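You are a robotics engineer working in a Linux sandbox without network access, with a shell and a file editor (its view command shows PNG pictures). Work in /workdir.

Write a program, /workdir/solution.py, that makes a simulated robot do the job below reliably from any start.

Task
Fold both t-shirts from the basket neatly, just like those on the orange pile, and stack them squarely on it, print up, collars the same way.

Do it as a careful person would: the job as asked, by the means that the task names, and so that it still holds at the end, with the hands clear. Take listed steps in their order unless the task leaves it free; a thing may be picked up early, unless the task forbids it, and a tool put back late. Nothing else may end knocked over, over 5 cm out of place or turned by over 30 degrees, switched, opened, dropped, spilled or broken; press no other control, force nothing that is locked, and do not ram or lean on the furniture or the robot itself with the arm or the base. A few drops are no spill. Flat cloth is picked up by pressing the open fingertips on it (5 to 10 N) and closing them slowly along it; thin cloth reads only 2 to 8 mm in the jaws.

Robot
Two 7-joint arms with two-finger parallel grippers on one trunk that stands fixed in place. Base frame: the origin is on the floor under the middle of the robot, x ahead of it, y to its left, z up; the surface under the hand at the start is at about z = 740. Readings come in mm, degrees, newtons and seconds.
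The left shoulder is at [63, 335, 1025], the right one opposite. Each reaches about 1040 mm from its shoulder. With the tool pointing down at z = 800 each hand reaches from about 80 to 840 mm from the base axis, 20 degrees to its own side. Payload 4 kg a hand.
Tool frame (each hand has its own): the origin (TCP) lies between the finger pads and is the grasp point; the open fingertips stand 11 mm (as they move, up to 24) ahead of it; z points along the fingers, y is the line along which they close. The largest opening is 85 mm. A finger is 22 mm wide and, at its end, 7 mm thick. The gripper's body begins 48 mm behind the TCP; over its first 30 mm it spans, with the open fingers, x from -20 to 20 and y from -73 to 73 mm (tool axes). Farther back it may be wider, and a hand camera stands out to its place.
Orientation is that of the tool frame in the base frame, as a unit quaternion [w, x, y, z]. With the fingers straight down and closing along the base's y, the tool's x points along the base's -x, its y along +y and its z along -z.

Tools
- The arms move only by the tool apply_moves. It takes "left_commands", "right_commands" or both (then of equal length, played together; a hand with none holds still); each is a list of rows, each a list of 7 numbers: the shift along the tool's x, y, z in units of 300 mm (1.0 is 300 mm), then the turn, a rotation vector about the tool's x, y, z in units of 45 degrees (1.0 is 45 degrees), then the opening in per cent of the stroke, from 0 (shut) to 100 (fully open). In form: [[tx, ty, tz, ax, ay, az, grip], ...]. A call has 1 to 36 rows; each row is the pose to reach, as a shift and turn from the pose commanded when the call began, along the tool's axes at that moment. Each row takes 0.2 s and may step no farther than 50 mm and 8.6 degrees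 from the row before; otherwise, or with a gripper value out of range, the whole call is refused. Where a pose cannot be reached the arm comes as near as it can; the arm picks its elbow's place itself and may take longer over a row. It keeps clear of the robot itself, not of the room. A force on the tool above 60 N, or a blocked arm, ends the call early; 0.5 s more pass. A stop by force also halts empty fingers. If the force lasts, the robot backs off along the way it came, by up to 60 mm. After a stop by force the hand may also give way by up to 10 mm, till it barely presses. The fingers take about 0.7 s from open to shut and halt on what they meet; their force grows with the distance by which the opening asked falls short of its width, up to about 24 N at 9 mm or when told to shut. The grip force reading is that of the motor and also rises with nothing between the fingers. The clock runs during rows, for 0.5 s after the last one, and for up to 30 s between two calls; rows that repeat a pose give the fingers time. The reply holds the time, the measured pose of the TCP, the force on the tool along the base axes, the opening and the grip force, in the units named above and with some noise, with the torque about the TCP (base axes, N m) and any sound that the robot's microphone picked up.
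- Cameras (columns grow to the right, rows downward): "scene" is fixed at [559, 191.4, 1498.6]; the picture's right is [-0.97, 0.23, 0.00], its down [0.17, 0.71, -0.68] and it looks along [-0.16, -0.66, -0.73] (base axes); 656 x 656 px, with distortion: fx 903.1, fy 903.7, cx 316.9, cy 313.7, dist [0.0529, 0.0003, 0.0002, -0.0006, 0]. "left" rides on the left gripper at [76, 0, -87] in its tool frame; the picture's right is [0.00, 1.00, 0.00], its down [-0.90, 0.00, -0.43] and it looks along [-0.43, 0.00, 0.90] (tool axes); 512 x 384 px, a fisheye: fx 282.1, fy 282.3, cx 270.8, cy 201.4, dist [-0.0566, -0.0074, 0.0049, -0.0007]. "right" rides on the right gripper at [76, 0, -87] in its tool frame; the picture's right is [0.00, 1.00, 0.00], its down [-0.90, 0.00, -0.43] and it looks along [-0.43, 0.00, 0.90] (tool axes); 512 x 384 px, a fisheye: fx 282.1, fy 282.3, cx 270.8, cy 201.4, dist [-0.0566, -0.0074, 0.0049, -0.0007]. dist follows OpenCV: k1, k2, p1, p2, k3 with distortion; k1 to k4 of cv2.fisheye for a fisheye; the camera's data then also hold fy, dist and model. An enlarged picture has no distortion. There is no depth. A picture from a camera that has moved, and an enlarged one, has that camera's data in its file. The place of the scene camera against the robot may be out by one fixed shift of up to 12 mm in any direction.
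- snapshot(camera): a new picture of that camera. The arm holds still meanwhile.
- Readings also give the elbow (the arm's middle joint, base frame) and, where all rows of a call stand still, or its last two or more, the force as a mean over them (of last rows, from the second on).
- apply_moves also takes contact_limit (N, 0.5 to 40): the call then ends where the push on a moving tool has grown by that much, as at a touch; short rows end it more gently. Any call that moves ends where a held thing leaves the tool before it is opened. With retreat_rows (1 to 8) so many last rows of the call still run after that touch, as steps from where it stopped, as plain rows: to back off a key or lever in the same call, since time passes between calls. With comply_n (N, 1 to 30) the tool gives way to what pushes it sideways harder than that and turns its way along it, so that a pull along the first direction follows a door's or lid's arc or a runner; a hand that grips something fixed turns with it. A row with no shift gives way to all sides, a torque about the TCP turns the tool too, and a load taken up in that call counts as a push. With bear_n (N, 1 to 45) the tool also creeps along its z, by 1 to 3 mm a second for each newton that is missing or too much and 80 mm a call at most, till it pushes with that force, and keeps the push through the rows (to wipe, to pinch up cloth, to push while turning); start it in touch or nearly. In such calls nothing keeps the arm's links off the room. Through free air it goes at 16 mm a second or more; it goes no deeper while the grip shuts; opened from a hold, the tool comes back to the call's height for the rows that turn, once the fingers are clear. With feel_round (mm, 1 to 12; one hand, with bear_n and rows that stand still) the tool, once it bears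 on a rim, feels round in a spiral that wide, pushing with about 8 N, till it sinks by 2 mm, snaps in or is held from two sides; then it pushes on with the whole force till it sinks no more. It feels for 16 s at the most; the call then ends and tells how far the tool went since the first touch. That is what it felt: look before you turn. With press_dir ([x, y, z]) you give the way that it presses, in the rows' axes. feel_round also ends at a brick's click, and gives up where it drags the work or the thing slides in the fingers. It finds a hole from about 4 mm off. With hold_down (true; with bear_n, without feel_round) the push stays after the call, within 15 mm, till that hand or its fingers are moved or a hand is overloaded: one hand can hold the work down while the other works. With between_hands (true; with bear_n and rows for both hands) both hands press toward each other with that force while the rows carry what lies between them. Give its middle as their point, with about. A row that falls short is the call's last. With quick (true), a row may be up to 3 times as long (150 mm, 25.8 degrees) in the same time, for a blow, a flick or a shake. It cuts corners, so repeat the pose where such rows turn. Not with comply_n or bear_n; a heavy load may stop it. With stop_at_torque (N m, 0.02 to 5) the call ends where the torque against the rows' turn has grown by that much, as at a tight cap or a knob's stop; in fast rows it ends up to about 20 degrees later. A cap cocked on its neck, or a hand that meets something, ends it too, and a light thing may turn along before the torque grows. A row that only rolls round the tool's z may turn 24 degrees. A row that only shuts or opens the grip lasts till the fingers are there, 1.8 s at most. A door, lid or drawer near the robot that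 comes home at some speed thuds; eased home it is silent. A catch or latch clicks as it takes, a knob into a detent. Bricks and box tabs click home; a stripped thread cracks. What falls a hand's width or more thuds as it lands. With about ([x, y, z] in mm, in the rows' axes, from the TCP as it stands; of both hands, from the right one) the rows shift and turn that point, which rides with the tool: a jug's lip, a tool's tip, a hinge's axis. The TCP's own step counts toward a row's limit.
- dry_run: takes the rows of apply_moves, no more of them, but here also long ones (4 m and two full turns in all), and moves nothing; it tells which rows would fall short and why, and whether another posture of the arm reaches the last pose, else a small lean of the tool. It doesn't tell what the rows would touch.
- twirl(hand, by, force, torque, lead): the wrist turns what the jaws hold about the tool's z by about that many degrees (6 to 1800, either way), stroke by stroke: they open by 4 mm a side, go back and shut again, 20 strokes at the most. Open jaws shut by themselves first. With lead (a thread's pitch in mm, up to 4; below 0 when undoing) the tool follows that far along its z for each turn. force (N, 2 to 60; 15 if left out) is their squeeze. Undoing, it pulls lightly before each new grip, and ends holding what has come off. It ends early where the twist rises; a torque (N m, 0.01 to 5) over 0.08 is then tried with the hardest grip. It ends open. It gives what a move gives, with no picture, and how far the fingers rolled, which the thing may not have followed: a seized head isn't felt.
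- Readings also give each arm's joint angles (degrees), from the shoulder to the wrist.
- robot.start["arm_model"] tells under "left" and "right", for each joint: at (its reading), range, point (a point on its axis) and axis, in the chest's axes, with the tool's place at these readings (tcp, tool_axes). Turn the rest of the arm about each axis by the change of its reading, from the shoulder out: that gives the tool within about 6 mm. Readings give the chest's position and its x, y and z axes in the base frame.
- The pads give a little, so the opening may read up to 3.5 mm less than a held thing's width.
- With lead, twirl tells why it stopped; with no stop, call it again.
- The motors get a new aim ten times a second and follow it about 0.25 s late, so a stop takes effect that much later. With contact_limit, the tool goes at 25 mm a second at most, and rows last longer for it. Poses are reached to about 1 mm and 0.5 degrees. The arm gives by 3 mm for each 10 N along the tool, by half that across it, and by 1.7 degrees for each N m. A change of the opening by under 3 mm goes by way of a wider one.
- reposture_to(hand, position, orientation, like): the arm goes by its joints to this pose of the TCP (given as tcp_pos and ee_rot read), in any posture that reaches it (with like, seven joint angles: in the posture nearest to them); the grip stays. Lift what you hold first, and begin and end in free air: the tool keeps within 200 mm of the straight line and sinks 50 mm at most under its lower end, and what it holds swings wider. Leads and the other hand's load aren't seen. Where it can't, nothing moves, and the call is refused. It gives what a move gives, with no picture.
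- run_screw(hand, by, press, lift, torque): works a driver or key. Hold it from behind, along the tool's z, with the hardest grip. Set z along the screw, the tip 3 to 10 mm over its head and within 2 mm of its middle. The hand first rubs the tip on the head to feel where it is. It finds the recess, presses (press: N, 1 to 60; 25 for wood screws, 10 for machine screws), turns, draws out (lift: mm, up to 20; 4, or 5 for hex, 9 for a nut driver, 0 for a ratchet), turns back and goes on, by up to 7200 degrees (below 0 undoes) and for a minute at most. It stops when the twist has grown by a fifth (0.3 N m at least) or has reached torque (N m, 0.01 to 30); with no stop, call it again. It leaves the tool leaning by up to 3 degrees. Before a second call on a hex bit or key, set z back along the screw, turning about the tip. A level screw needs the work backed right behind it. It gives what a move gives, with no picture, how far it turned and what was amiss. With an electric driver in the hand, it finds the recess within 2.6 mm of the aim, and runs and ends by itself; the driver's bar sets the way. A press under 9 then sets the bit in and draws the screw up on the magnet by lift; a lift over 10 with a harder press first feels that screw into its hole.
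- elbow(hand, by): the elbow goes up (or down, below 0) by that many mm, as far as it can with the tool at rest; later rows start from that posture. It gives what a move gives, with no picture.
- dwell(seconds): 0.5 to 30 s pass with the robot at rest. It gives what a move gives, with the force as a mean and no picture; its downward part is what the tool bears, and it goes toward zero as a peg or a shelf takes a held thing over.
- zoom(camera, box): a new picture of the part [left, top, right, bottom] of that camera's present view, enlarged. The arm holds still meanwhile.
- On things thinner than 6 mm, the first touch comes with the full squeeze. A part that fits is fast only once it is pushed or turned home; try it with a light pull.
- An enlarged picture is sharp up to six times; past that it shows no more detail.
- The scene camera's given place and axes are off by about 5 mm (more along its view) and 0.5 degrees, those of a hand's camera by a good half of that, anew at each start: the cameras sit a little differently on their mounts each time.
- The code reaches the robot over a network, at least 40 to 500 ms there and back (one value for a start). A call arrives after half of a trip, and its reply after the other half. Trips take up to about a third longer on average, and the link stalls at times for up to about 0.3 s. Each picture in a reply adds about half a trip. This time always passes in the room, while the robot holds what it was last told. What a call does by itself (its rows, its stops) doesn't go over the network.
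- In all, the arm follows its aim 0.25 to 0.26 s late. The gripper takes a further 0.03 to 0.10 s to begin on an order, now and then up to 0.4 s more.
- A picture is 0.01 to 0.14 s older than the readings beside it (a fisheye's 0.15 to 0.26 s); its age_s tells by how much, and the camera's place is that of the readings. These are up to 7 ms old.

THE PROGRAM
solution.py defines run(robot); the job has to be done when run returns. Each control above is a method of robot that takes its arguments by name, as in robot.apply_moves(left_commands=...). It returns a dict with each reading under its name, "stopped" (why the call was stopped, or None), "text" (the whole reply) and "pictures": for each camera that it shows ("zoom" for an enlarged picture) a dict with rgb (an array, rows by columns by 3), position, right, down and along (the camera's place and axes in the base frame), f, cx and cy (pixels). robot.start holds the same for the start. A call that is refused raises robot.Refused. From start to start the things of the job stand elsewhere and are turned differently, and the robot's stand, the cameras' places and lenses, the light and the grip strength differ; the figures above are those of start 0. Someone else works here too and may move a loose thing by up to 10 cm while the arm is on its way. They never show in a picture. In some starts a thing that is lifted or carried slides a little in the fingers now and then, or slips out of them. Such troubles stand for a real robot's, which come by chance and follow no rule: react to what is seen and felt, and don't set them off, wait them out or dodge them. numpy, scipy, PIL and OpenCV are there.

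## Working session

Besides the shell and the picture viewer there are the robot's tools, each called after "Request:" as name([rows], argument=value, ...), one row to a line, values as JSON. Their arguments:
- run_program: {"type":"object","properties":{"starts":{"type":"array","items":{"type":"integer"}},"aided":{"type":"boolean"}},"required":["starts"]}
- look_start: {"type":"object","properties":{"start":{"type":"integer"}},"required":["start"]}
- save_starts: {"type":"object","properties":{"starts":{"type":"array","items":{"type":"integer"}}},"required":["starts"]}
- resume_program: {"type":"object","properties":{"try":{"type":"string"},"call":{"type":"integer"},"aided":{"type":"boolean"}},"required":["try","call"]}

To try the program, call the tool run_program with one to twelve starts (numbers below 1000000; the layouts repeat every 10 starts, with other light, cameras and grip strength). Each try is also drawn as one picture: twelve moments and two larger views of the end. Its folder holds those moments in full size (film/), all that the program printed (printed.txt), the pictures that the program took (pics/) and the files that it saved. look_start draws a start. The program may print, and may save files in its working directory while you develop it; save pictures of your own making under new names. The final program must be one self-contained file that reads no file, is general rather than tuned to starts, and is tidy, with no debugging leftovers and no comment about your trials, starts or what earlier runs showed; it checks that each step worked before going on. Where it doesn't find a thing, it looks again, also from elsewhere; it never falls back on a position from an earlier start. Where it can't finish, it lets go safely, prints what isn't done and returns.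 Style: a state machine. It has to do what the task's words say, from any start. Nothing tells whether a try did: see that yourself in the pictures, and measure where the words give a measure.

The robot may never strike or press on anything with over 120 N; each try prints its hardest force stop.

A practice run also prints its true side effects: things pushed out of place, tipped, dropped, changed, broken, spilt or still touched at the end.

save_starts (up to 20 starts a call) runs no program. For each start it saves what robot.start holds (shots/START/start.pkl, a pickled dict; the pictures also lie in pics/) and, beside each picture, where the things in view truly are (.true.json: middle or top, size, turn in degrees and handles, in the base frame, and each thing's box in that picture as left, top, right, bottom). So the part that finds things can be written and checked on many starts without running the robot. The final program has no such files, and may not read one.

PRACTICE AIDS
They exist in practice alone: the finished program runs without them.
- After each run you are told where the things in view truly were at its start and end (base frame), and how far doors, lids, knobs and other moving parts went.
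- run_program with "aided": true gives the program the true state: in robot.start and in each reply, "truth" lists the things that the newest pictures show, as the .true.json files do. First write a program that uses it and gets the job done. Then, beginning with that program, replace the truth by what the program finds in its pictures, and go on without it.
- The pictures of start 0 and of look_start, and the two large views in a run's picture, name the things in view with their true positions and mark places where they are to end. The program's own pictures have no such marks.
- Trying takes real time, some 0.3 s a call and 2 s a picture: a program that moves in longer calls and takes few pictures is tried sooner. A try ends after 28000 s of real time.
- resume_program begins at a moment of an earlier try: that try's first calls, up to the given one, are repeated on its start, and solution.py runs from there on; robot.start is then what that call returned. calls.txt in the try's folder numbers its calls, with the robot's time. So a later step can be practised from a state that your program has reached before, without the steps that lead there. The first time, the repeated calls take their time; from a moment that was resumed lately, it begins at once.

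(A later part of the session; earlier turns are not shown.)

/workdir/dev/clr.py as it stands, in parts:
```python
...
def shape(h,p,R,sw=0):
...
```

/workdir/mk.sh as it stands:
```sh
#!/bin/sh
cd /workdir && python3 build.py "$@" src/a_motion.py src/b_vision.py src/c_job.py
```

View /workdir/view/a.png

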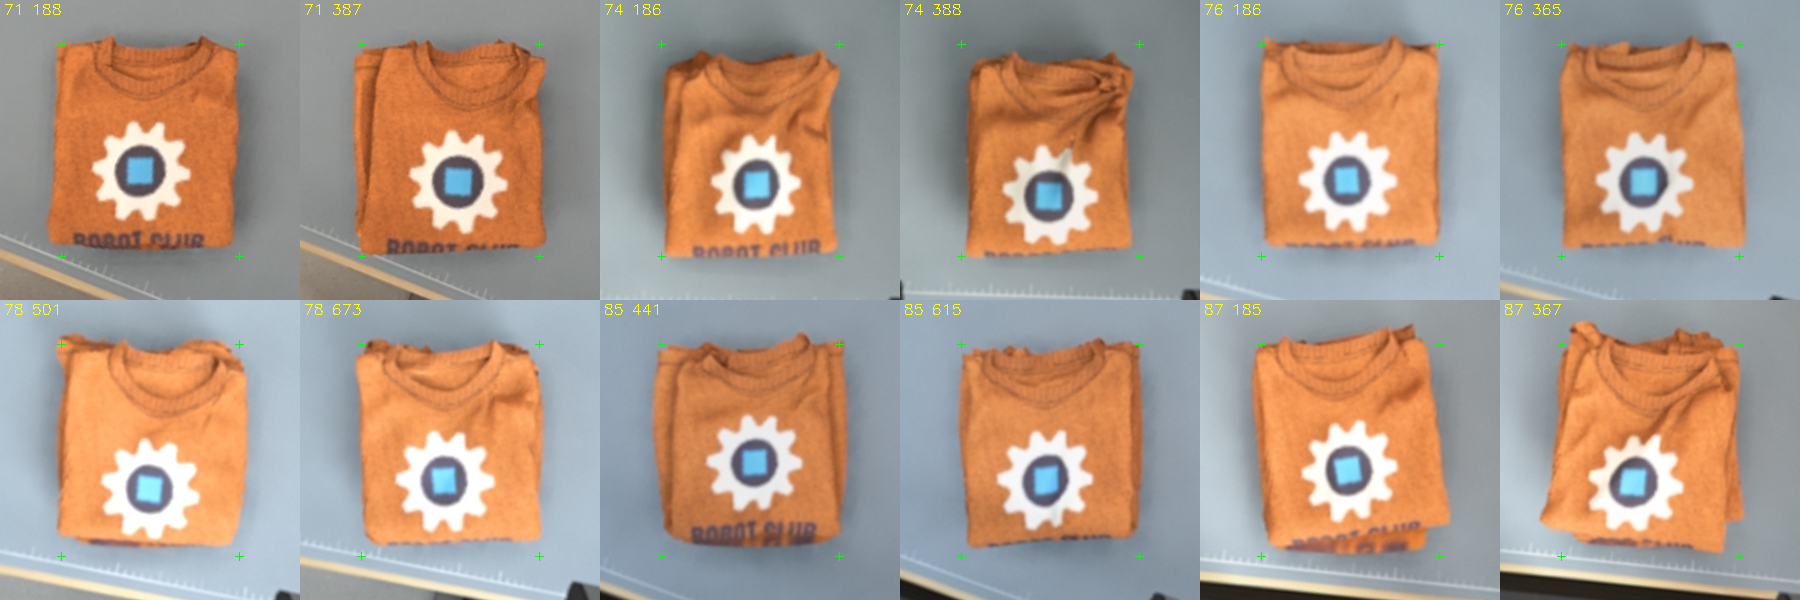

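```bash
cd /workdir && cat dev/seq.py | head -30; N=14 python3 dev/seq.py runs/043_start74 runs/043_start87; cp view/a.png view/b.png; N=14 python3 dev/seq.py runs/043_start78 runs/043_start85
```

```text
"""seq.py rundirs : what each look over the table showed, one row for each try"""
import sys,cv2,numpy as np,glob,json,os
sys.path.insert(0,'/workdir')
import solution as S
def pic(f):
    d=json.load(open(f[:-4]+'.json')); d['rgb']=cv2.imread(f)[...,::-1]
    for k in ('position','right','down','along'): d[k]=np.array(d[k],float)
    return d
out=[]; N=int(os.environ.get('N',13)); k=float(os.environ.get('K',5))
for d in sys.argv[1:]:
    fs=sorted(glob.glob(d+'/pics/*_left.png')+glob.glob(d+'/pics/*_right.png'),key=lambda f:int(os.path.basename(f).split('_')[0]))
    ps=[json.load(open(f[:-4]+'.json'))['position'] for f in fs]
    for i in range(len(fs)-2):
        if 'right' in fs[i] and 'right' in fs[i+1] and 'left' in fs[i+2] and 230<ps[i+1][0]-ps[i][0]<300 and ps[i][1]>-200:
            a,b=pic(fs[i]),pic(fs[i+1]); x0,y0=ps[i][0],ps[i][1]
            X,Y=np.meshgrid(x0+560-k*np.arange(int(750/k)),y0+360-k*np.arange(int(700/k)),indexing='ij'); P=np.dstack([X,Y,0*X+746])
            r=[cv2.remap(cv2.GaussianBlur(np.ascontiguousarray(p['rgb'][...,::-1]),(0,0),k/6),S.project(p,P)[0].astype('f4'),None,cv2.INTER_LINEAR) for p in (a,b)]
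            im=np.where((X<x0+170)[...,None],r[0],r[1]); cv2.putText(im,d.split('start')[1]+' '+os.path.basename(fs[i])[:3],(2,11),0,.4,(0,255,255)); out.append(im)
    while len(out)%N: out.append(out[0]*0)
cv2.imwrite('view/a.png',np.vstack([np.hstack(out[i:i+N]) for i in range(0,len(out),N)]))
```

View /workdir/view/b.png

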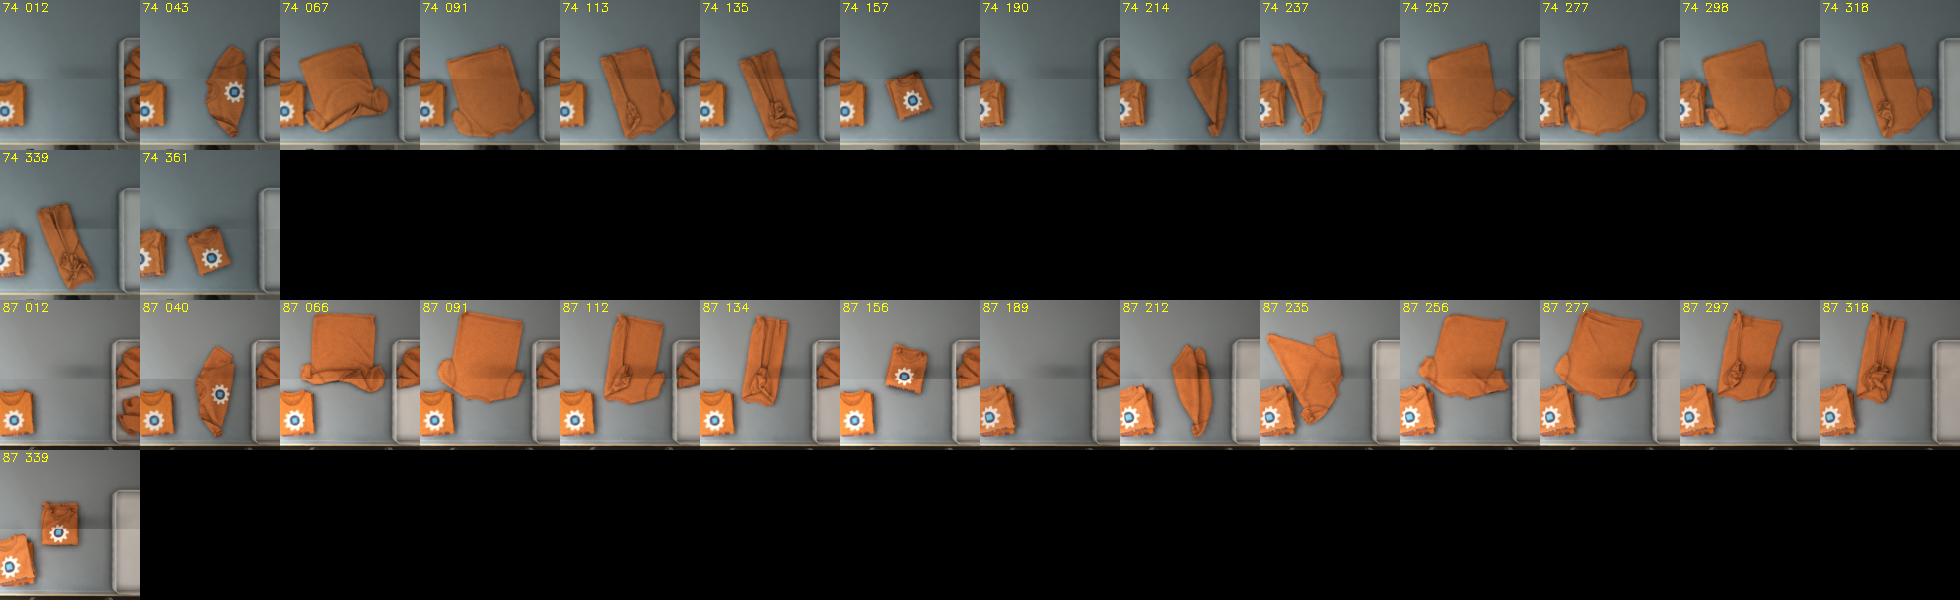

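View /workdir/view/a.png

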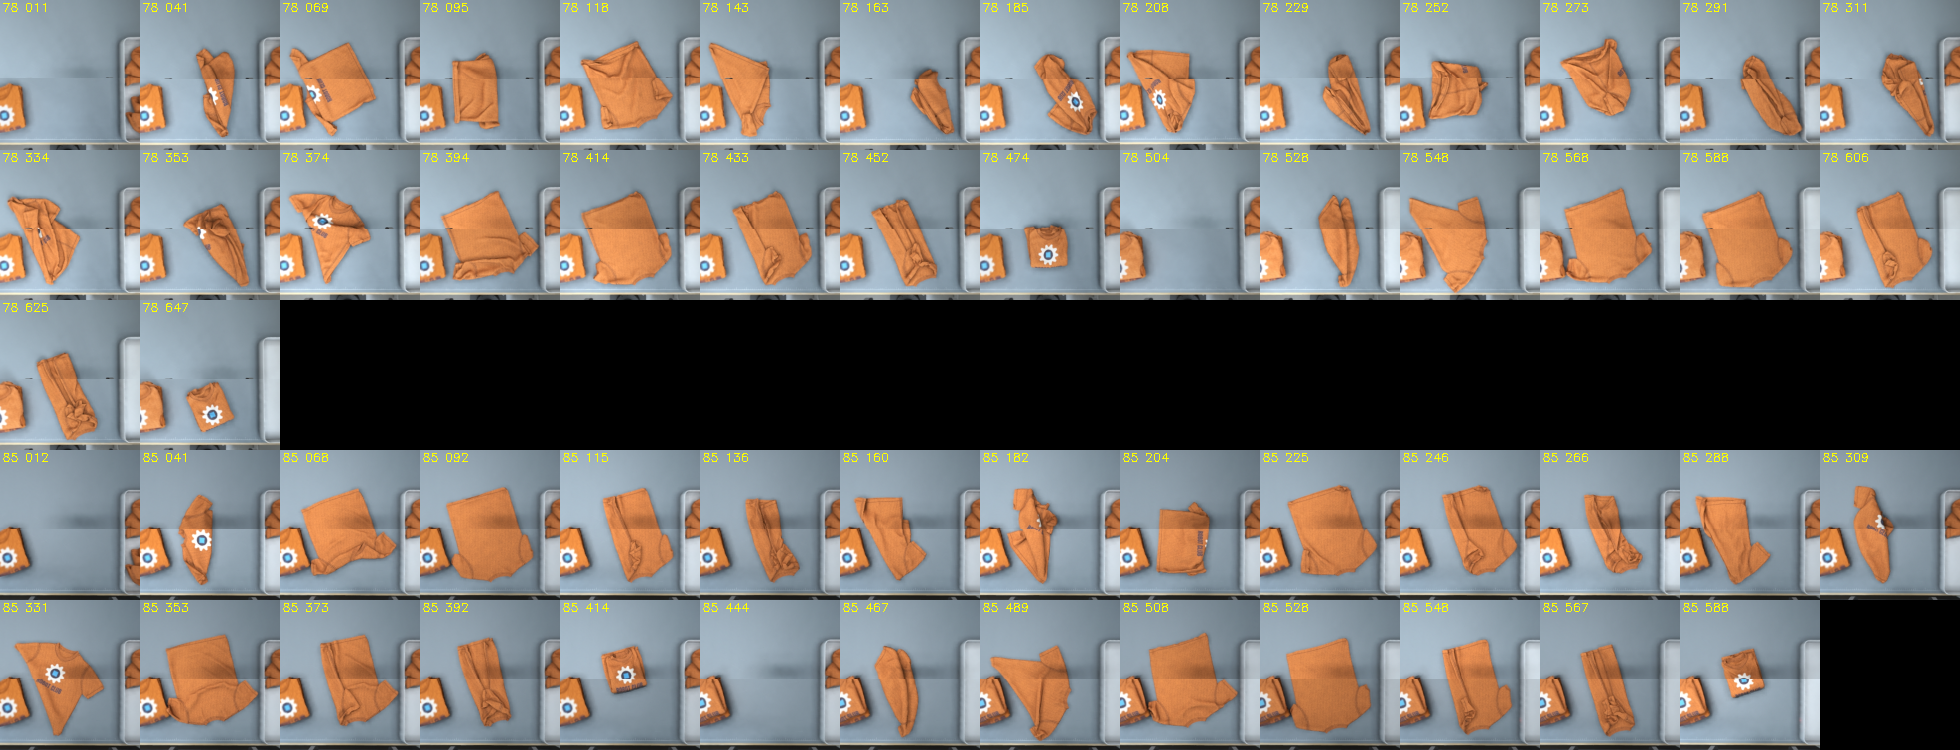

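```bash
cd /workdir && cat dev/rp.py | cut -c1-260; ./mk.sh >/dev/null; cp solution.py /tmp/dev_solution.py; for s in 71 74 76 78 85 87; do (OMP_NUM_THREADS=1 timeout 200 python3 dev/rp.py runs/043_start$s > /tmp/rp_$s.txt 2>&1 &) ; done; sleep 45; tail -n 3 /tmp/rp_*.txt | cut -c1-700
```

```text
"""rp.py rundir [steps]: replay the decisions of a try on its saved pictures (dev build); output in /tmp/rp_<start>"""
import sys,cv2,numpy as np,glob,json,os,types
sys.path.insert(0,'/workdir')
import solution as S
from solution import *
d=os.path.abspath(sys.argv[1]); out='/tmp/rp_'+d.split('start')[1]; os.system(f'rm -rf {out}; mkdir {out}'); os.chdir(out)
fs=sorted(glob.glob(d+'/pics/*_left.png')+glob.glob(d+'/pics/*_right.png'),key=lambda f:int(os.path.basename(f).split('_')[0]))
fs=[f for f in fs if int(os.path.basename(f).split('_')[0])>0]
def pic(f):
    j=json.load(open(f[:-4]+'.json')); j['rgb']=cv2.imread(f)[...,::-1]
    for k in ('position','right','down','along'): j[k]=np.array(j[k],float)
    return j
class Arms:
    def __init__(s,robot,room): s.aim={h:pose((400,300*SIDE[h]),1050,0,(0,0),85) for h in HANDS}; s.reply={'time_s':0}
    def follow(s,paths,**k):
        for h,p in paths.items(): s.aim[h]=np.array(p[-1])
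    def travel(s,g): s.aim.update(g)
    def pinch(s,g,p): log('  pinch',{h:(x[0,:6].round(),x[-1,:6].round()) for h,x in p.items()})
    def check_hold(s,h): pass
    def holds(s,h): return False
    def opening(s,h): return 5
    def release(s,*a): pass
S.Arms=Arms; last=[0]
def picture(job,hand):
    f=last[0]=fs.pop(0); assert hand in f,(hand,f); job.arms.reply['time_s']=int(os.path.basename(f).split('_')[0]); return pic(f)
S.Job.picture=picture
S.MOST_STEPS=int(sys.argv[2]) if len(sys.argv)>2 else 200
stop=S.dev_stop; S.dev_stop=lambda job,state: stop(job,state) or job.step==S.MOST_STEPS-1
S.run(types.SimpleNamespace(Refused=KeyError,zoom=lambda **k: fs.insert(0,last[0])))
==> /tmp/rp_71.txt <==

==> /tmp/rp_74.txt <==

==> /tmp/rp_76.txt <==

==> /tmp/rp_78.txt <==

==> /tmp/rp_85.txt <==

==> /tmp/rp_87.txt <==
```

```bash
cd /workdir && sleep 60; tail -n 2 /tmp/rp_*.txt | cut -c1-600; for s in 70 72 73 75 77 79 71 74 76 78 85 87; do echo "-- $s"; grep -h "  strip\|  bundle\|glance" /tmp/rp_$s/log.txt | cut -c1-170; done
```

```text
==> /tmp/rp_71.txt <==

==> /tmp/rp_74.txt <==

==> /tmp/rp_76.txt <==

==> /tmp/rp_78.txt <==

==> /tmp/rp_85.txt <==

==> /tmp/rp_87.txt <==
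-- 70
-- 72
-- 73
  strip Frame(([675.4, -41.1]), angle=170.52) [169.  426.9] 0.98
  glance 0.95 [-17.    7.8] -0.96
  bundle (Frame(([525.4, -49.5]), angle=-3.55), ([175.3, 209.9]), ([478., -48.])) 2.26
  glance 0.20 [ 315.3 -178.3] -12.04
  glance 0.85 [-15.2  -8.6] 3.64
  strip Frame(([675.4, -45.4]), angle=170.07) [169.3 431.3] 0.99
  glance 0.78 [15.6  2.7] 0.50
  bundle (Frame(([570., -31.]), angle=-2.14), ([174.9, 206. ]), ([538., -28.])) 6.47
  glance 0.35 [ 261.6 -189.4] 15.25
  glance 0.76 [-5.6 -3.9] -0.20
-- 75
-- 77
  strip Frame(([617.4,  19.2]), angle=169.74) [169.5 427.4] 0.88
  glance 0.87 [-3.7 -8.4] 1.26
  bundle (Frame(([585.8,   4.3]), angle=9.64), ([174.6, 219.6]), ([526.,  -2.])) 9.03
  glance 0.35 [ 234.3 -168.1] -31.28
  glance 0.73 [-8.7 -4.1] -0.43
  strip Frame(([621.1,  14.1]), angle=168.73) [173.4 420.7] 0.94
  glance 0.74 [477.9 655. ] 92.75
  glance 0.78 [ 3.7 -9.9] -1.43
  bundle (Frame(([571.6,  31.6]), angle=0.06), ([210. , 208.7]), ([528.,  24.])) 38.35
  strip Frame(([570. ,  35.3]), angle=180.13) [202.3 203.3] 0.83
  strip Frame(([627.7,   6.7]), angle=174.58) [171.2 416.2] 0.97
  glance 0.71 [409.7 516.3] 49.97
  glance 1.0 [ 6.6 -2.7] 0.45
  bundle (Frame(([572.6,   9.6]), angle=-1.73), ([177. , 203.2]), ([542.,  13.])) 2.14
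  glance 0.5 [ 314.3 -139. ] -28.30
  glance 0.76 [ 11.7 -10.6] 1.79
-- 79
-- 71
  strip Frame(([583.6, -18.5]), angle=198.26) [175.6 428.7] 0.97
-- 74
  strip Frame(([532.8,   9.3]), angle=199.21) [171.6 424.1] 0.99
-- 76
  strip Frame(([481.8, -32.8]), angle=194.19) [173.1 430.7] 0.99
-- 78
-- 85
  strip Frame(([477.8, -93.4]), angle=199.39) [160.1 413.5] 0.76
-- 87
  strip Frame(([615.7,  10.3]), angle=170.70) [171.1 429.8] 0.97
  glance 0.97 [-21.6   2.2] -6.31
  bundle (Frame(([570.6,  -0.6]), angle=-12.93), ([181.8, 208.9]), ([530.,  10.])) 5.77
grep: /tmp/rp_70/log.txt: No such file or directory
grep: /tmp/rp_75/log.txt: No such file or directory
grep: /tmp/rp_79/log.txt: No such file or directory
```

```bash
cd /workdir && pkill -f "rp.py runs/043_start78"; pkill -f "rp.py runs/043_start71"; pkill -f "rp.py runs/043_start76"; ls runs/043_start87/pics/*.png | xargs -n1 basename | tr '\n' ' ' | cut -c500-1500; echo; ls runs/043_start74/pics/*.png | xargs -n1 basename | tail -16 | tr '\n' ' '; cat dev/end.py | cut -c1-250
```

```text
g 164_left.png 166_left.png 179_left.png 180_right.png 185_left.png 187_left.png 189_right.png 191_right.png 193_left.png 195_right.png 197_right.png 210_left.png 212_right.png 214_right.png 216_left.png 233_left.png 235_right.png 237_right.png 239_left.png 254_left.png 256_right.png 258_right.png 260_left.png 275_left.png 277_right.png 279_right.png 281_left.png 295_left.png 297_right.png 299_right.png 301_left.png 315_left.png 318_right.png 320_right.png 322_left.png 332_left.png 333_right.png 337_left.png 339_right.png 341_right.png 343_left.png 347_left.png 349_left.png 360_left.png 361_right.png 367_left.png 

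323_left.png 336_left.png 339_right.png 341_right.png 343_left.png 353_left.png 354_right.png 359_left.png 361_right.png 363_right.png 365_left.png 368_left.png 370_left.png 382_left.png 383_right.png 388_left.png """end.py rundirs : for each try the pile after each stacking, as the left hand's camera saw it (works for the final build)."""
import sys,cv2,numpy as np,glob,json,os
sys.path.insert(0,'/workdir')
import solution as S
P={0:(386,256,24),1:(521,285,22),2:(520,342,21),3:(423,188,-3),4:(490,315,2),5:(407,216,20),6:(457,284,15),7:(354,250,6),8:(517,270,11),9:(564,380,16)}
def pic(f):
    d=json.load(open(f[:-4]+'.json')); d['rgb']=cv2.imread(f)[...,::-1]
    for k in ('position','right','down','along'): d[k]=np.array(d[k],float)
    return d
def rect(p,fr,z,half=150):
    g=np.stack(np.meshgrid(np.arange(-half,half),np.arange(half,-half,-1)),-1)
    px,_=S.project(p,np.dstack([fr.world(g),np.full(g.shape[:2],z)]))
    im=cv2.remap(np.ascontiguousarray(p['rgb'][...,::-1]),px.astype('f4'),None,cv2.INTER_CUBIC)
    for sx in (-1,1):
        for sy in (-1,1): cv2.drawMarker(im,(half+sx*89,half+sy*106),(0,255,0),cv2.MARKER_CROSS,9)
    return im
ims=[]
for d in sys.argv[1:]:
    n=int(d.split('start')[1]); x,y,a=P[n%10]; fr=S.Frame(np.array([x,y],float),a)
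    fs=sorted(glob.glob(d+'/pics/*_left.png'),key=lambda f:int(os.path.basename(f).split('_')[0]))
    js=[json.load(open(f[:-4]+'.json')) for f in fs]
    over=[np.hypot(*(np.array(j['position'][:2])-(x,y)))<60 and j['position'][2]>1190 and j['position'][2]<1240 for j in js]
    glance=[np.hypot(*(np.array(j['position'][:2])-(x,y)))<260 and j['position'][2]<1175 and j['position'][2]>1050 for j in js]
    for i in range(1,len(fs)):
        if over[i] and glance[i-1]:
            im=rect(pic(fs[i]),fr,805+(22 if i==len(fs)-1 else 0)); cv2.putText(im,f"{n} {os.path.basename(fs[i])[:3]}",(3,14),0,.5,(0,255,255)); ims.append(im)
N=int(os.environ.get('N',6))
while len(ims)%N: ims.append(ims[0]*0)
cv2.imwrite('/workdir/view/a.png',np.vstack([np.hstack(ims[i:i+N]) for i in range(0,len(ims),N)]))
```

```bash
cd /workdir && python3 - <<'E'
import cv2,numpy as np
rows=[]
for s,names in ((87,'166_left 179_left 180_right 185_left'),(87,'349_left 360_left 361_right 367_left'),(74,'370_left 382_left 383_right 388_left')):
    r=[]
    for n in names.split():
        im=cv2.imread(f'runs/043_start{s}/pics/{n}.png')
        if n in ('166_left','185_left','349_left','367_left','370_left','388_left'): im=cv2.resize(im[50:242,140:396],(512,384),interpolation=cv2.INTER_CUBIC)
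        cv2.putText(im,f'{s} {n}',(3,14),0,.5,(0,255,255)); r.append(cv2.resize(im,(448,336),interpolation=cv2.INTER_AREA))
    rows.append(np.hstack(r))
cv2.imwrite('view/a.png',np.vstack(rows))
E
for s in 74 85 87; do echo "-- $s"; grep -h "  strip\|  bundle\|glance" /tmp/rp_$s/log.txt | cut -c1-170; done; grep -n "pile" /tmp/rp_87/log.txt | cut -c1-200 | tail -32
```

```text
-- 74
  strip Frame(([532.8,   9.3]), angle=199.21) [171.6 424.1] 0.99
  glance 0.97 [ 6.4 -2.7] 1.08
  bundle (Frame(([528.4,  18. ]), angle=20.49), ([170.4, 203. ]), ([498.,  -2.])) -0.86
-- 85
  strip Frame(([477.8, -93.4]), angle=199.39) [160.1 413.5] 0.76
-- 87
  strip Frame(([615.7,  10.3]), angle=170.70) [171.1 429.8] 0.97
  glance 0.97 [-21.6   2.2] -6.31
  bundle (Frame(([570.6,  -0.6]), angle=-12.93), ([181.8, 208.9]), ([530.,  10.])) 5.77
  glance 0.41 [ 360.6 -141.6] -39.70
  glance 0.85 [-0.8 -6.5] -0.21
3:  pile [(Frame(([354.9, 254.2]), angle=5.57), ([175.1, 209.6]), ([320., 250.]))]
53:== 15 check_pile t=180 real=112
```

View /workdir/view/a.png

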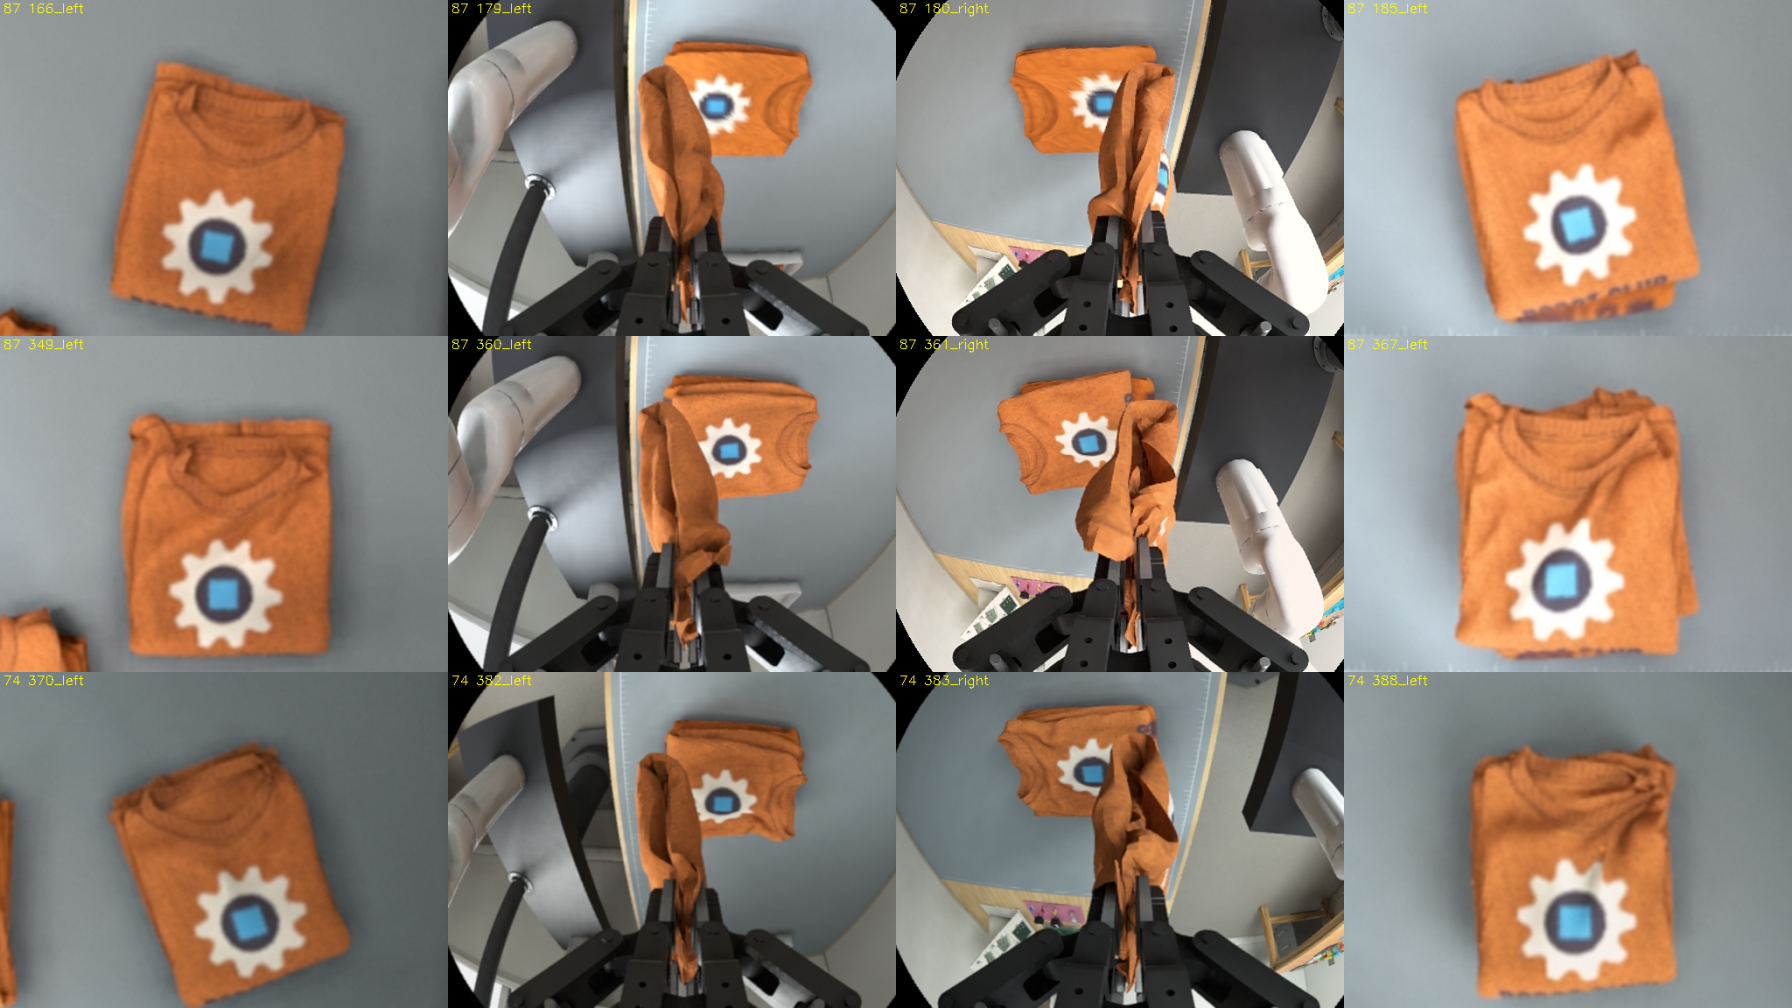

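```bash
cd /workdir && pkill -f "dev/rp.py"; ./mk.sh --final && cmp solution.py final_v2.py && echo same && ls STOP 2>/dev/null
```

```text
same
```

Request:
run_program(starts=[80,82,83,89])

```text
start 80: the program ran to its end; ended at 882 s after 357 calls; force stops 0; side effects: none; picture: runs/044_start80/film.png
truly, at the start (base frame, mm): orange t-shirt middle [575.0, -460.0, 770.0], its own corners (two of the hem, then the upper outer ends) [[557.0, -452.0, 745.0], [591.0, -511.0, 745.0], [612.0, -548.0, 749.0], [510.0, -386.0, 745.0]], the middle of its top edge [574.0, -575.0, 745.0], 24% lying open; orange t-shirt middle [336.0, -465.0, 766.0], its own corners (two of the hem, then the upper outer ends) [[388.0, -459.0, 749.0], [369.0, -467.0, 746.0], [299.0, -407.0, 745.0], [420.0, -545.0, 745.0]], the middle of its top edge [287.0, -509.0, 746.0], 22% lying open; shirt basket middle [460.0, -475.0, 765.0], turned -91.0 degrees
truly, at the end (base frame, mm): orange t-shirt middle [386.0, 251.0, 821.0], its own corners (two of the hem, then the upper outer ends) [[470.0, 285.0, 818.0], [488.0, 271.0, 819.0], [366.0, 219.0, 817.0], [343.0, 277.0, 825.0]], the middle of its top edge [475.0, 308.0, 817.0], 24% lying open; orange t-shirt middle [382.0, 258.0, 793.0], its own corners (two of the hem, then the upper outer ends) [[456.0, 325.0, 794.0], [478.0, 275.0, 794.0], [415.0, 177.0, 790.0], [330.0, 269.0, 789.0]], the middle of its top edge [475.0, 315.0, 785.0], 27% lying open; shirt basket middle [460.0, -475.0, 765.0], turned -91.0 degrees; folded orange t-shirt middle [386.0, 256.0, 771.0], turned -66.0 degrees; folded orange t-shirt middle [393.0, 263.0, 750.0], turned -68.0 degrees

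start 82: the program ran to its end; ended at 920 s after 324 calls; force stops 0; side effects: none; picture: runs/044_start82/film.png
truly, at the start (base frame, mm): orange t-shirt middle [732.0, -304.0, 770.0], its own corners (two of the hem, then the upper outer ends) [[715.0, -297.0, 745.0], [750.0, -354.0, 745.0], [772.0, -390.0, 749.0], [665.0, -232.0, 745.0]], the middle of its top edge [735.0, -419.0, 745.0], 24% lying open; orange t-shirt middle [494.0, -315.0, 766.0], its own corners (two of the hem, then the upper outer ends) [[545.0, -308.0, 749.0], [526.0, -316.0, 746.0], [455.0, -258.0, 745.0], [579.0, -392.0, 745.0]], the middle of its top edge [446.0, -360.0, 746.0], 23% lying open; shirt basket middle [618.0, -321.0, 765.0], turned -89.0 degrees
truly, at the end (base frame, mm): orange t-shirt middle [516.0, 340.0, 822.0], its own corners (two of the hem, then the upper outer ends) [[602.0, 410.0, 827.0], [629.0, 342.0, 819.0], [517.0, 279.0, 820.0], [479.0, 353.0, 818.0]], the middle of its top edge [600.0, 401.0, 833.0], 24% lying open; orange t-shirt middle [516.0, 340.0, 794.0], its own corners (two of the hem, then the upper outer ends) [[594.0, 407.0, 797.0], [616.0, 350.0, 805.0], [510.0, 292.0, 792.0], [466.0, 359.0, 790.0]], the middle of its top edge [606.0, 362.0, 807.0], 25% lying open; folded orange t-shirt middle [520.0, 342.0, 771.0], turned -69.0 degrees; folded orange t-shirt middle [528.0, 350.0, 750.0], turned -71.0 degrees; shirt basket middle [618.0, -321.0, 765.0], turned -89.0 degrees

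start 83: the program ran to its end; ended at 909 s after 340 calls; force stops 0; side effects: none; picture: runs/044_start83/film.png
truly, at the start (base frame, mm): orange t-shirt middle [633.0, -411.0, 770.0], its own corners (two of the hem, then the upper outer ends) [[616.0, -403.0, 745.0], [650.0, -462.0, 745.0], [671.0, -498.0, 749.0], [568.0, -338.0, 745.0]], the middle of its top edge [634.0, -526.0, 745.0], 24% lying open; orange t-shirt middle [394.0, -418.0, 766.0], its own corners (two of the hem, then the upper outer ends) [[446.0, -411.0, 749.0], [427.0, -420.0, 746.0], [357.0, -360.0, 745.0], [479.0, -497.0, 745.0]], the middle of its top edge [346.0, -462.0, 746.0], 22% lying open; folded orange t-shirt middle [423.0, 188.0, 771.0], turned -93.0 degrees; folded orange t-shirt middle [433.0, 189.0, 750.0], turned -95.0 degrees; shirt basket middle [519.0, -426.0, 765.0], turned -90.0 degrees
truly, at the end (base frame, mm): orange t-shirt middle [422.0, 184.0, 819.0], its own corners (two of the hem, then the upper outer ends) [[514.0, 225.0, 820.0], [524.0, 164.0, 810.0], [419.0, 207.0, 825.0], [419.0, 139.0, 819.0]], the middle of its top edge [523.0, 184.0, 809.0], 25% lying open; orange t-shirt middle [416.0, 191.0, 794.0], its own corners (two of the hem, then the upper outer ends) [[522.0, 202.0, 795.0], [501.0, 163.0, 795.0], [394.0, 136.0, 791.0], [397.0, 212.0, 786.0]], the middle of its top edge [515.0, 186.0, 796.0], 26% lying open; shirt basket middle [519.0, -426.0, 765.0], turned -90.0 degrees; folded orange t-shirt middle [423.0, 188.0, 771.0], turned -93.0 degrees; folded orange t-shirt middle [433.0, 189.0, 750.0], turned -95.0 degrees
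The step spread did not work (a move fell short); letting go to look again.
The step fold_in_half did not work (a hand has no cloth); letting go to look again.

start 89: the program ran to its end; ended at 886 s after 325 calls; force stops 0; side effects: none; picture: runs/044_start89/film.png
truly, at the start (base frame, mm): orange t-shirt middle [728.0, -306.0, 770.0], its own corners (two of the hem, then the upper outer ends) [[711.0, -299.0, 745.0], [746.0, -357.0, 745.0], [767.0, -393.0, 749.0], [662.0, -234.0, 745.0]], the middle of its top edge [730.0, -421.0, 745.0], 24% lying open; orange t-shirt middle [489.0, -316.0, 766.0], its own corners (two of the hem, then the upper outer ends) [[541.0, -309.0, 749.0], [522.0, -317.0, 746.0], [452.0, -259.0, 745.0], [575.0, -394.0, 745.0]], the middle of its top edge [442.0, -361.0, 746.0], 23% lying open; shirt basket middle [614.0, -323.0, 765.0], turned -90.0 degrees
truly, at the end (base frame, mm): orange t-shirt middle [556.0, 381.0, 820.0], its own corners (two of the hem, then the upper outer ends) [[644.0, 431.0, 824.0], [668.0, 390.0, 823.0], [554.0, 361.0, 817.0], [532.0, 415.0, 816.0]], the middle of its top edge [655.0, 414.0, 827.0], 24% lying open; orange t-shirt middle [558.0, 383.0, 794.0], its own corners (two of the hem, then the upper outer ends) [[652.0, 448.0, 790.0], [666.0, 402.0, 793.0], [536.0, 331.0, 790.0], [524.0, 384.0, 786.0]], the middle of its top edge [656.0, 425.0, 796.0], 25% lying open; folded orange t-shirt middle [564.0, 380.0, 771.0], turned -74.0 degrees; folded orange t-shirt middle [574.0, 392.0, 750.0], turned -76.0 degrees; shirt basket middle [614.0, -323.0, 765.0], turned -90.0 degrees
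```

```bash
cd /workdir && for d in runs/044_start*; do echo "-- $d"; cat $d/printed.txt; done; N=4 python3 dev/end.py runs/044_start*; cp view/a.png view/b.png; N=14 python3 dev/seq.py runs/044_start*
```

```text
-- runs/044_start80
-- runs/044_start82
-- runs/044_start83
The step spread did not work (a move fell short); letting go to look again.
The step fold_in_half did not work (a hand has no cloth); letting go to look again.
-- runs/044_start89
```

View /workdir/view/b.png

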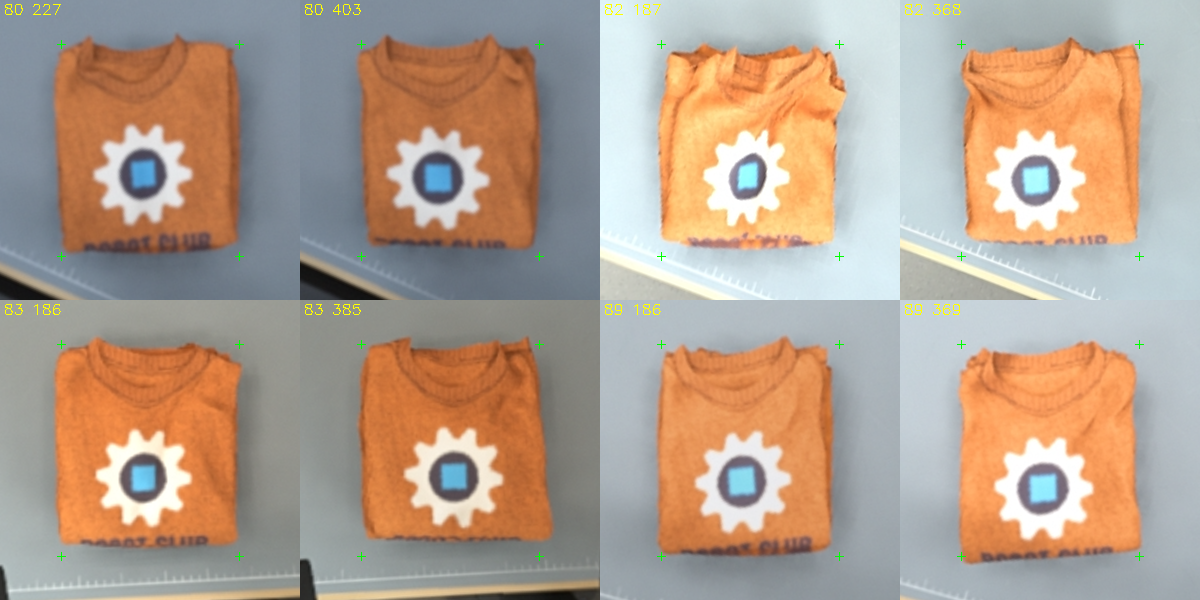

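View /workdir/view/a.png

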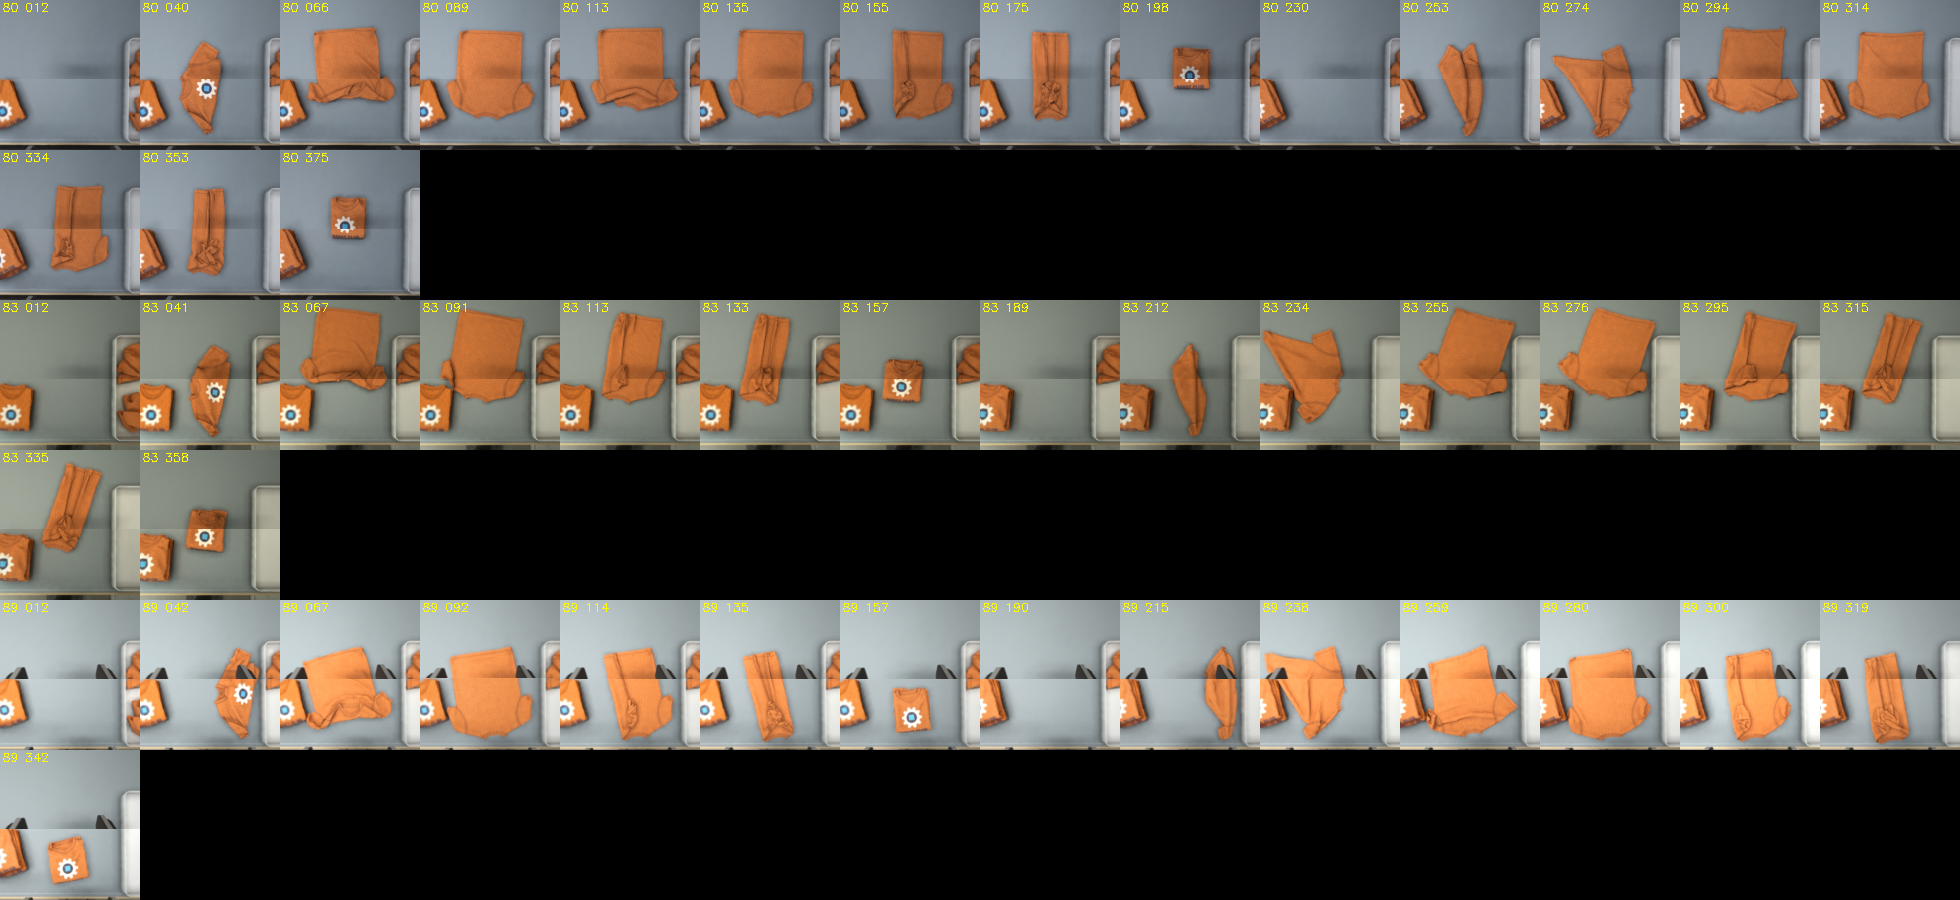

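```bash
cd /workdir && N=20 python3 dev/end.py runs/043_start* runs/044_start* && python3 - <<'E'
import cv2,numpy as np,glob
im=cv2.imread('view/a.png'); names=[d.split('start')[1] for d in sorted(glob.glob('runs/043_start*'))+sorted(glob.glob('runs/044_start*')) for _ in (0,1)]
for i,n in enumerate(names):
    t=im[:,300*i:300*i+300].astype(float); b,g,r=t.transpose(2,0,1)
    m=((r-b>45)&(r-g>25)).astype('u1'); m[:18,:70]=0
    m=cv2.morphologyEx(m,cv2.MORPH_OPEN,np.ones((3,3)))
    k,l,st,c=cv2.connectedComponentsWithStats(((b-r>60)&(b>150)).astype('u1')[110:230,100:200]); j=1+st[1:,4].argmax()
    pts=np.argwhere(l==j)[:,::-1].astype(float); z=(pts-pts.mean(0))@[1,-1j]
    print(n,'lower' if i%2==0 else 'upper','print turn %.0f'%np.degrees(np.angle(-(z**4).sum())/4),end=' | ' if i%2==0 else '\n')
ims=[]
for d in sorted(glob.glob('runs/043_start*'))+sorted(glob.glob('runs/044_start*')):
    f=cv2.imread(sorted(glob.glob(d+'/film/*.png'))[-1]); f=cv2.resize(f,(380,int(380*f.shape[0]/f.shape[1])),interpolation=cv2.INTER_AREA); cv2.putText(f,d[-2:],(3,16),0,.6,(0,255,255)); ims.append(f)
cv2.imwrite('view/a.png',np.vstack([np.hstack(ims[:5]),np.hstack(ims[5:])]))
E
cmp solution.py final_v2.py && cmp solution.py runs/044_start80/solution.py && cmp solution.py runs/043_start71/solution.py && echo "same file as tested"; grep -n "open(\|imwrite\|truth\|#D\|print(\|import " solution.py; sed -n 1,16p solution.py; sed -n 236,246p runs/044_start83/calls.txt; sed -n 280,296p runs/044_start83/calls.txt
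```

```text
71 lower print turn -0 | 71 upper print turn -3
74 lower print turn 4 | 74 upper print turn -2
76 lower print turn 3 | 76 upper print turn 1
78 lower print turn -8 | 78 upper print turn 3
85 lower print turn 2 | 85 upper print turn 7
87 lower print turn 11 | 87 upper print turn -2
80 lower print turn 6 | 80 upper print turn 0
82 lower print turn 11 | 82 upper print turn 5
83 lower print turn 2 | 83 upper print turn 1
89 lower print turn 4 | 89 upper print turn 3
same file as tested
11:import contextlib
12:import itertools
13:from dataclasses import dataclass
14:from operator import itemgetter
16:import cv2
17:import numpy as np
18:from scipy import ndimage
19:from scipy.optimize import least_squares
20:from scipy.spatial.transform import Rotation
625:    def shows_print(self, point, radius):
649:                    self.shows_print(frame.world([0, 190]), 65))
654:        return Hold(places, 346, 0, self.shows_print(frame.world([0, 320]), 55))
860:                print(f"The step {state.__name__} did not work ({trouble}); letting go to look again.")
972:        print("The basket or the pile was not found.")
1028:            if not sighting.shows_print(self.shirt.world([0, 260]), 90):
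1357:        print(f"Not done: {SHIRTS - job.stacked} of {SHIRTS} shirts are not folded and stacked.")
"""Folds the t-shirts from the basket and stacks them on the pile.

Each shirt is hung up and laid down until it lies flat with its print down. Its sides are then
folded in, it is folded in half and laid on the pile. After every step the hands' cameras look at
it, and what they show decides the next state.

Lengths are in mm and angles in degrees, in the base frame. A hand's pose is the row
[x, y, z, yaw, lean_x, lean_y, opening]: the place of the shut fingertips, the heading of
the camera's side of the hand, and the way in which the fingers tilt from straight down.
"""
import contextlib
import itertools
from dataclasses import dataclass
from operator import itemgetter

import cv2
236 603.5 s reposture_to
237 603.6 s snapshot
238 606.0 s reposture_to
239 606.1 s snapshot
240 610.9 s reposture_to
241 613.6 s reposture_to
242 615.0 s apply_moves
243 618.0 s apply_moves
244 619.2 s apply_moves
245 620.2 s apply_moves
246 621.2 s apply_moves
280 742.8 s apply_moves
281 743.8 s apply_moves
282 746.3 s apply_moves
283 748.3 s apply_moves
284 751.0 s apply_moves
285 755.8 s reposture_to
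286 762.4 s reposture_to
287 765.9 s reposture_to
288 766.0 s snapshot
289 770.7 s reposture_to
290 770.9 s snapshot
291 773.3 s reposture_to
292 773.4 s snapshot
293 776.0 s reposture_to
294 776.1 s snapshot
295 807.8 s reposture_to
296 812.4 s reposture_to
```

View /workdir/view/a.png

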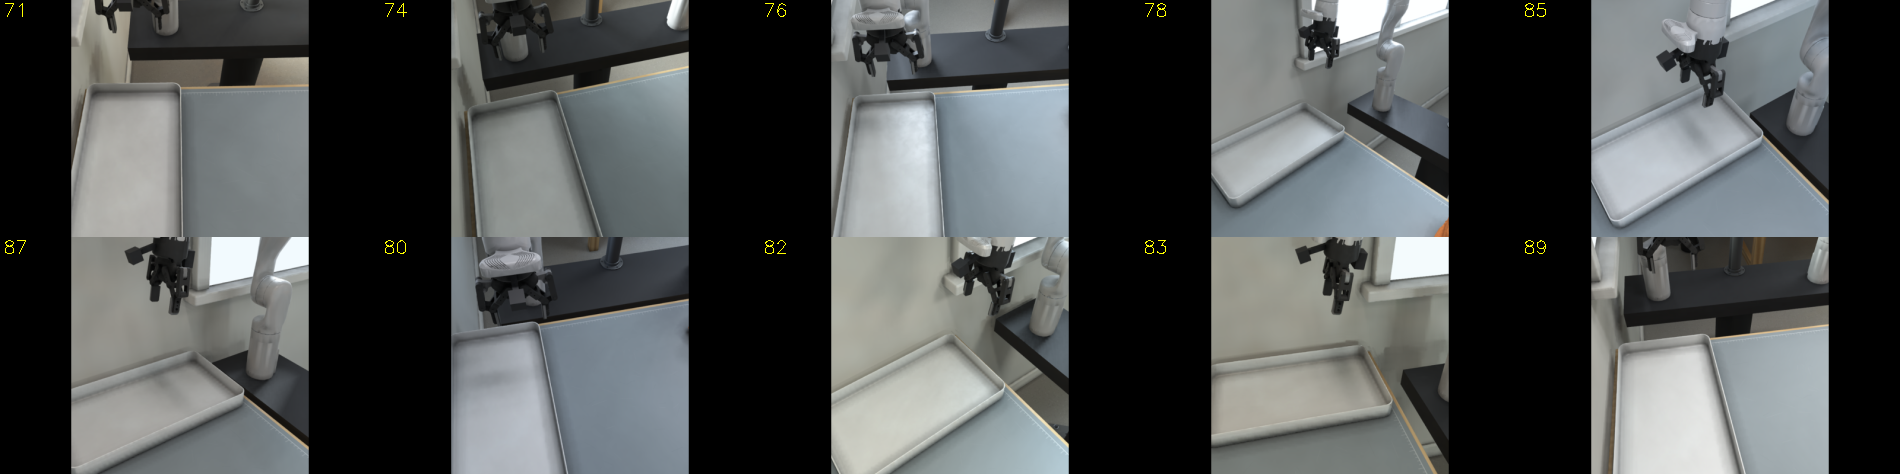

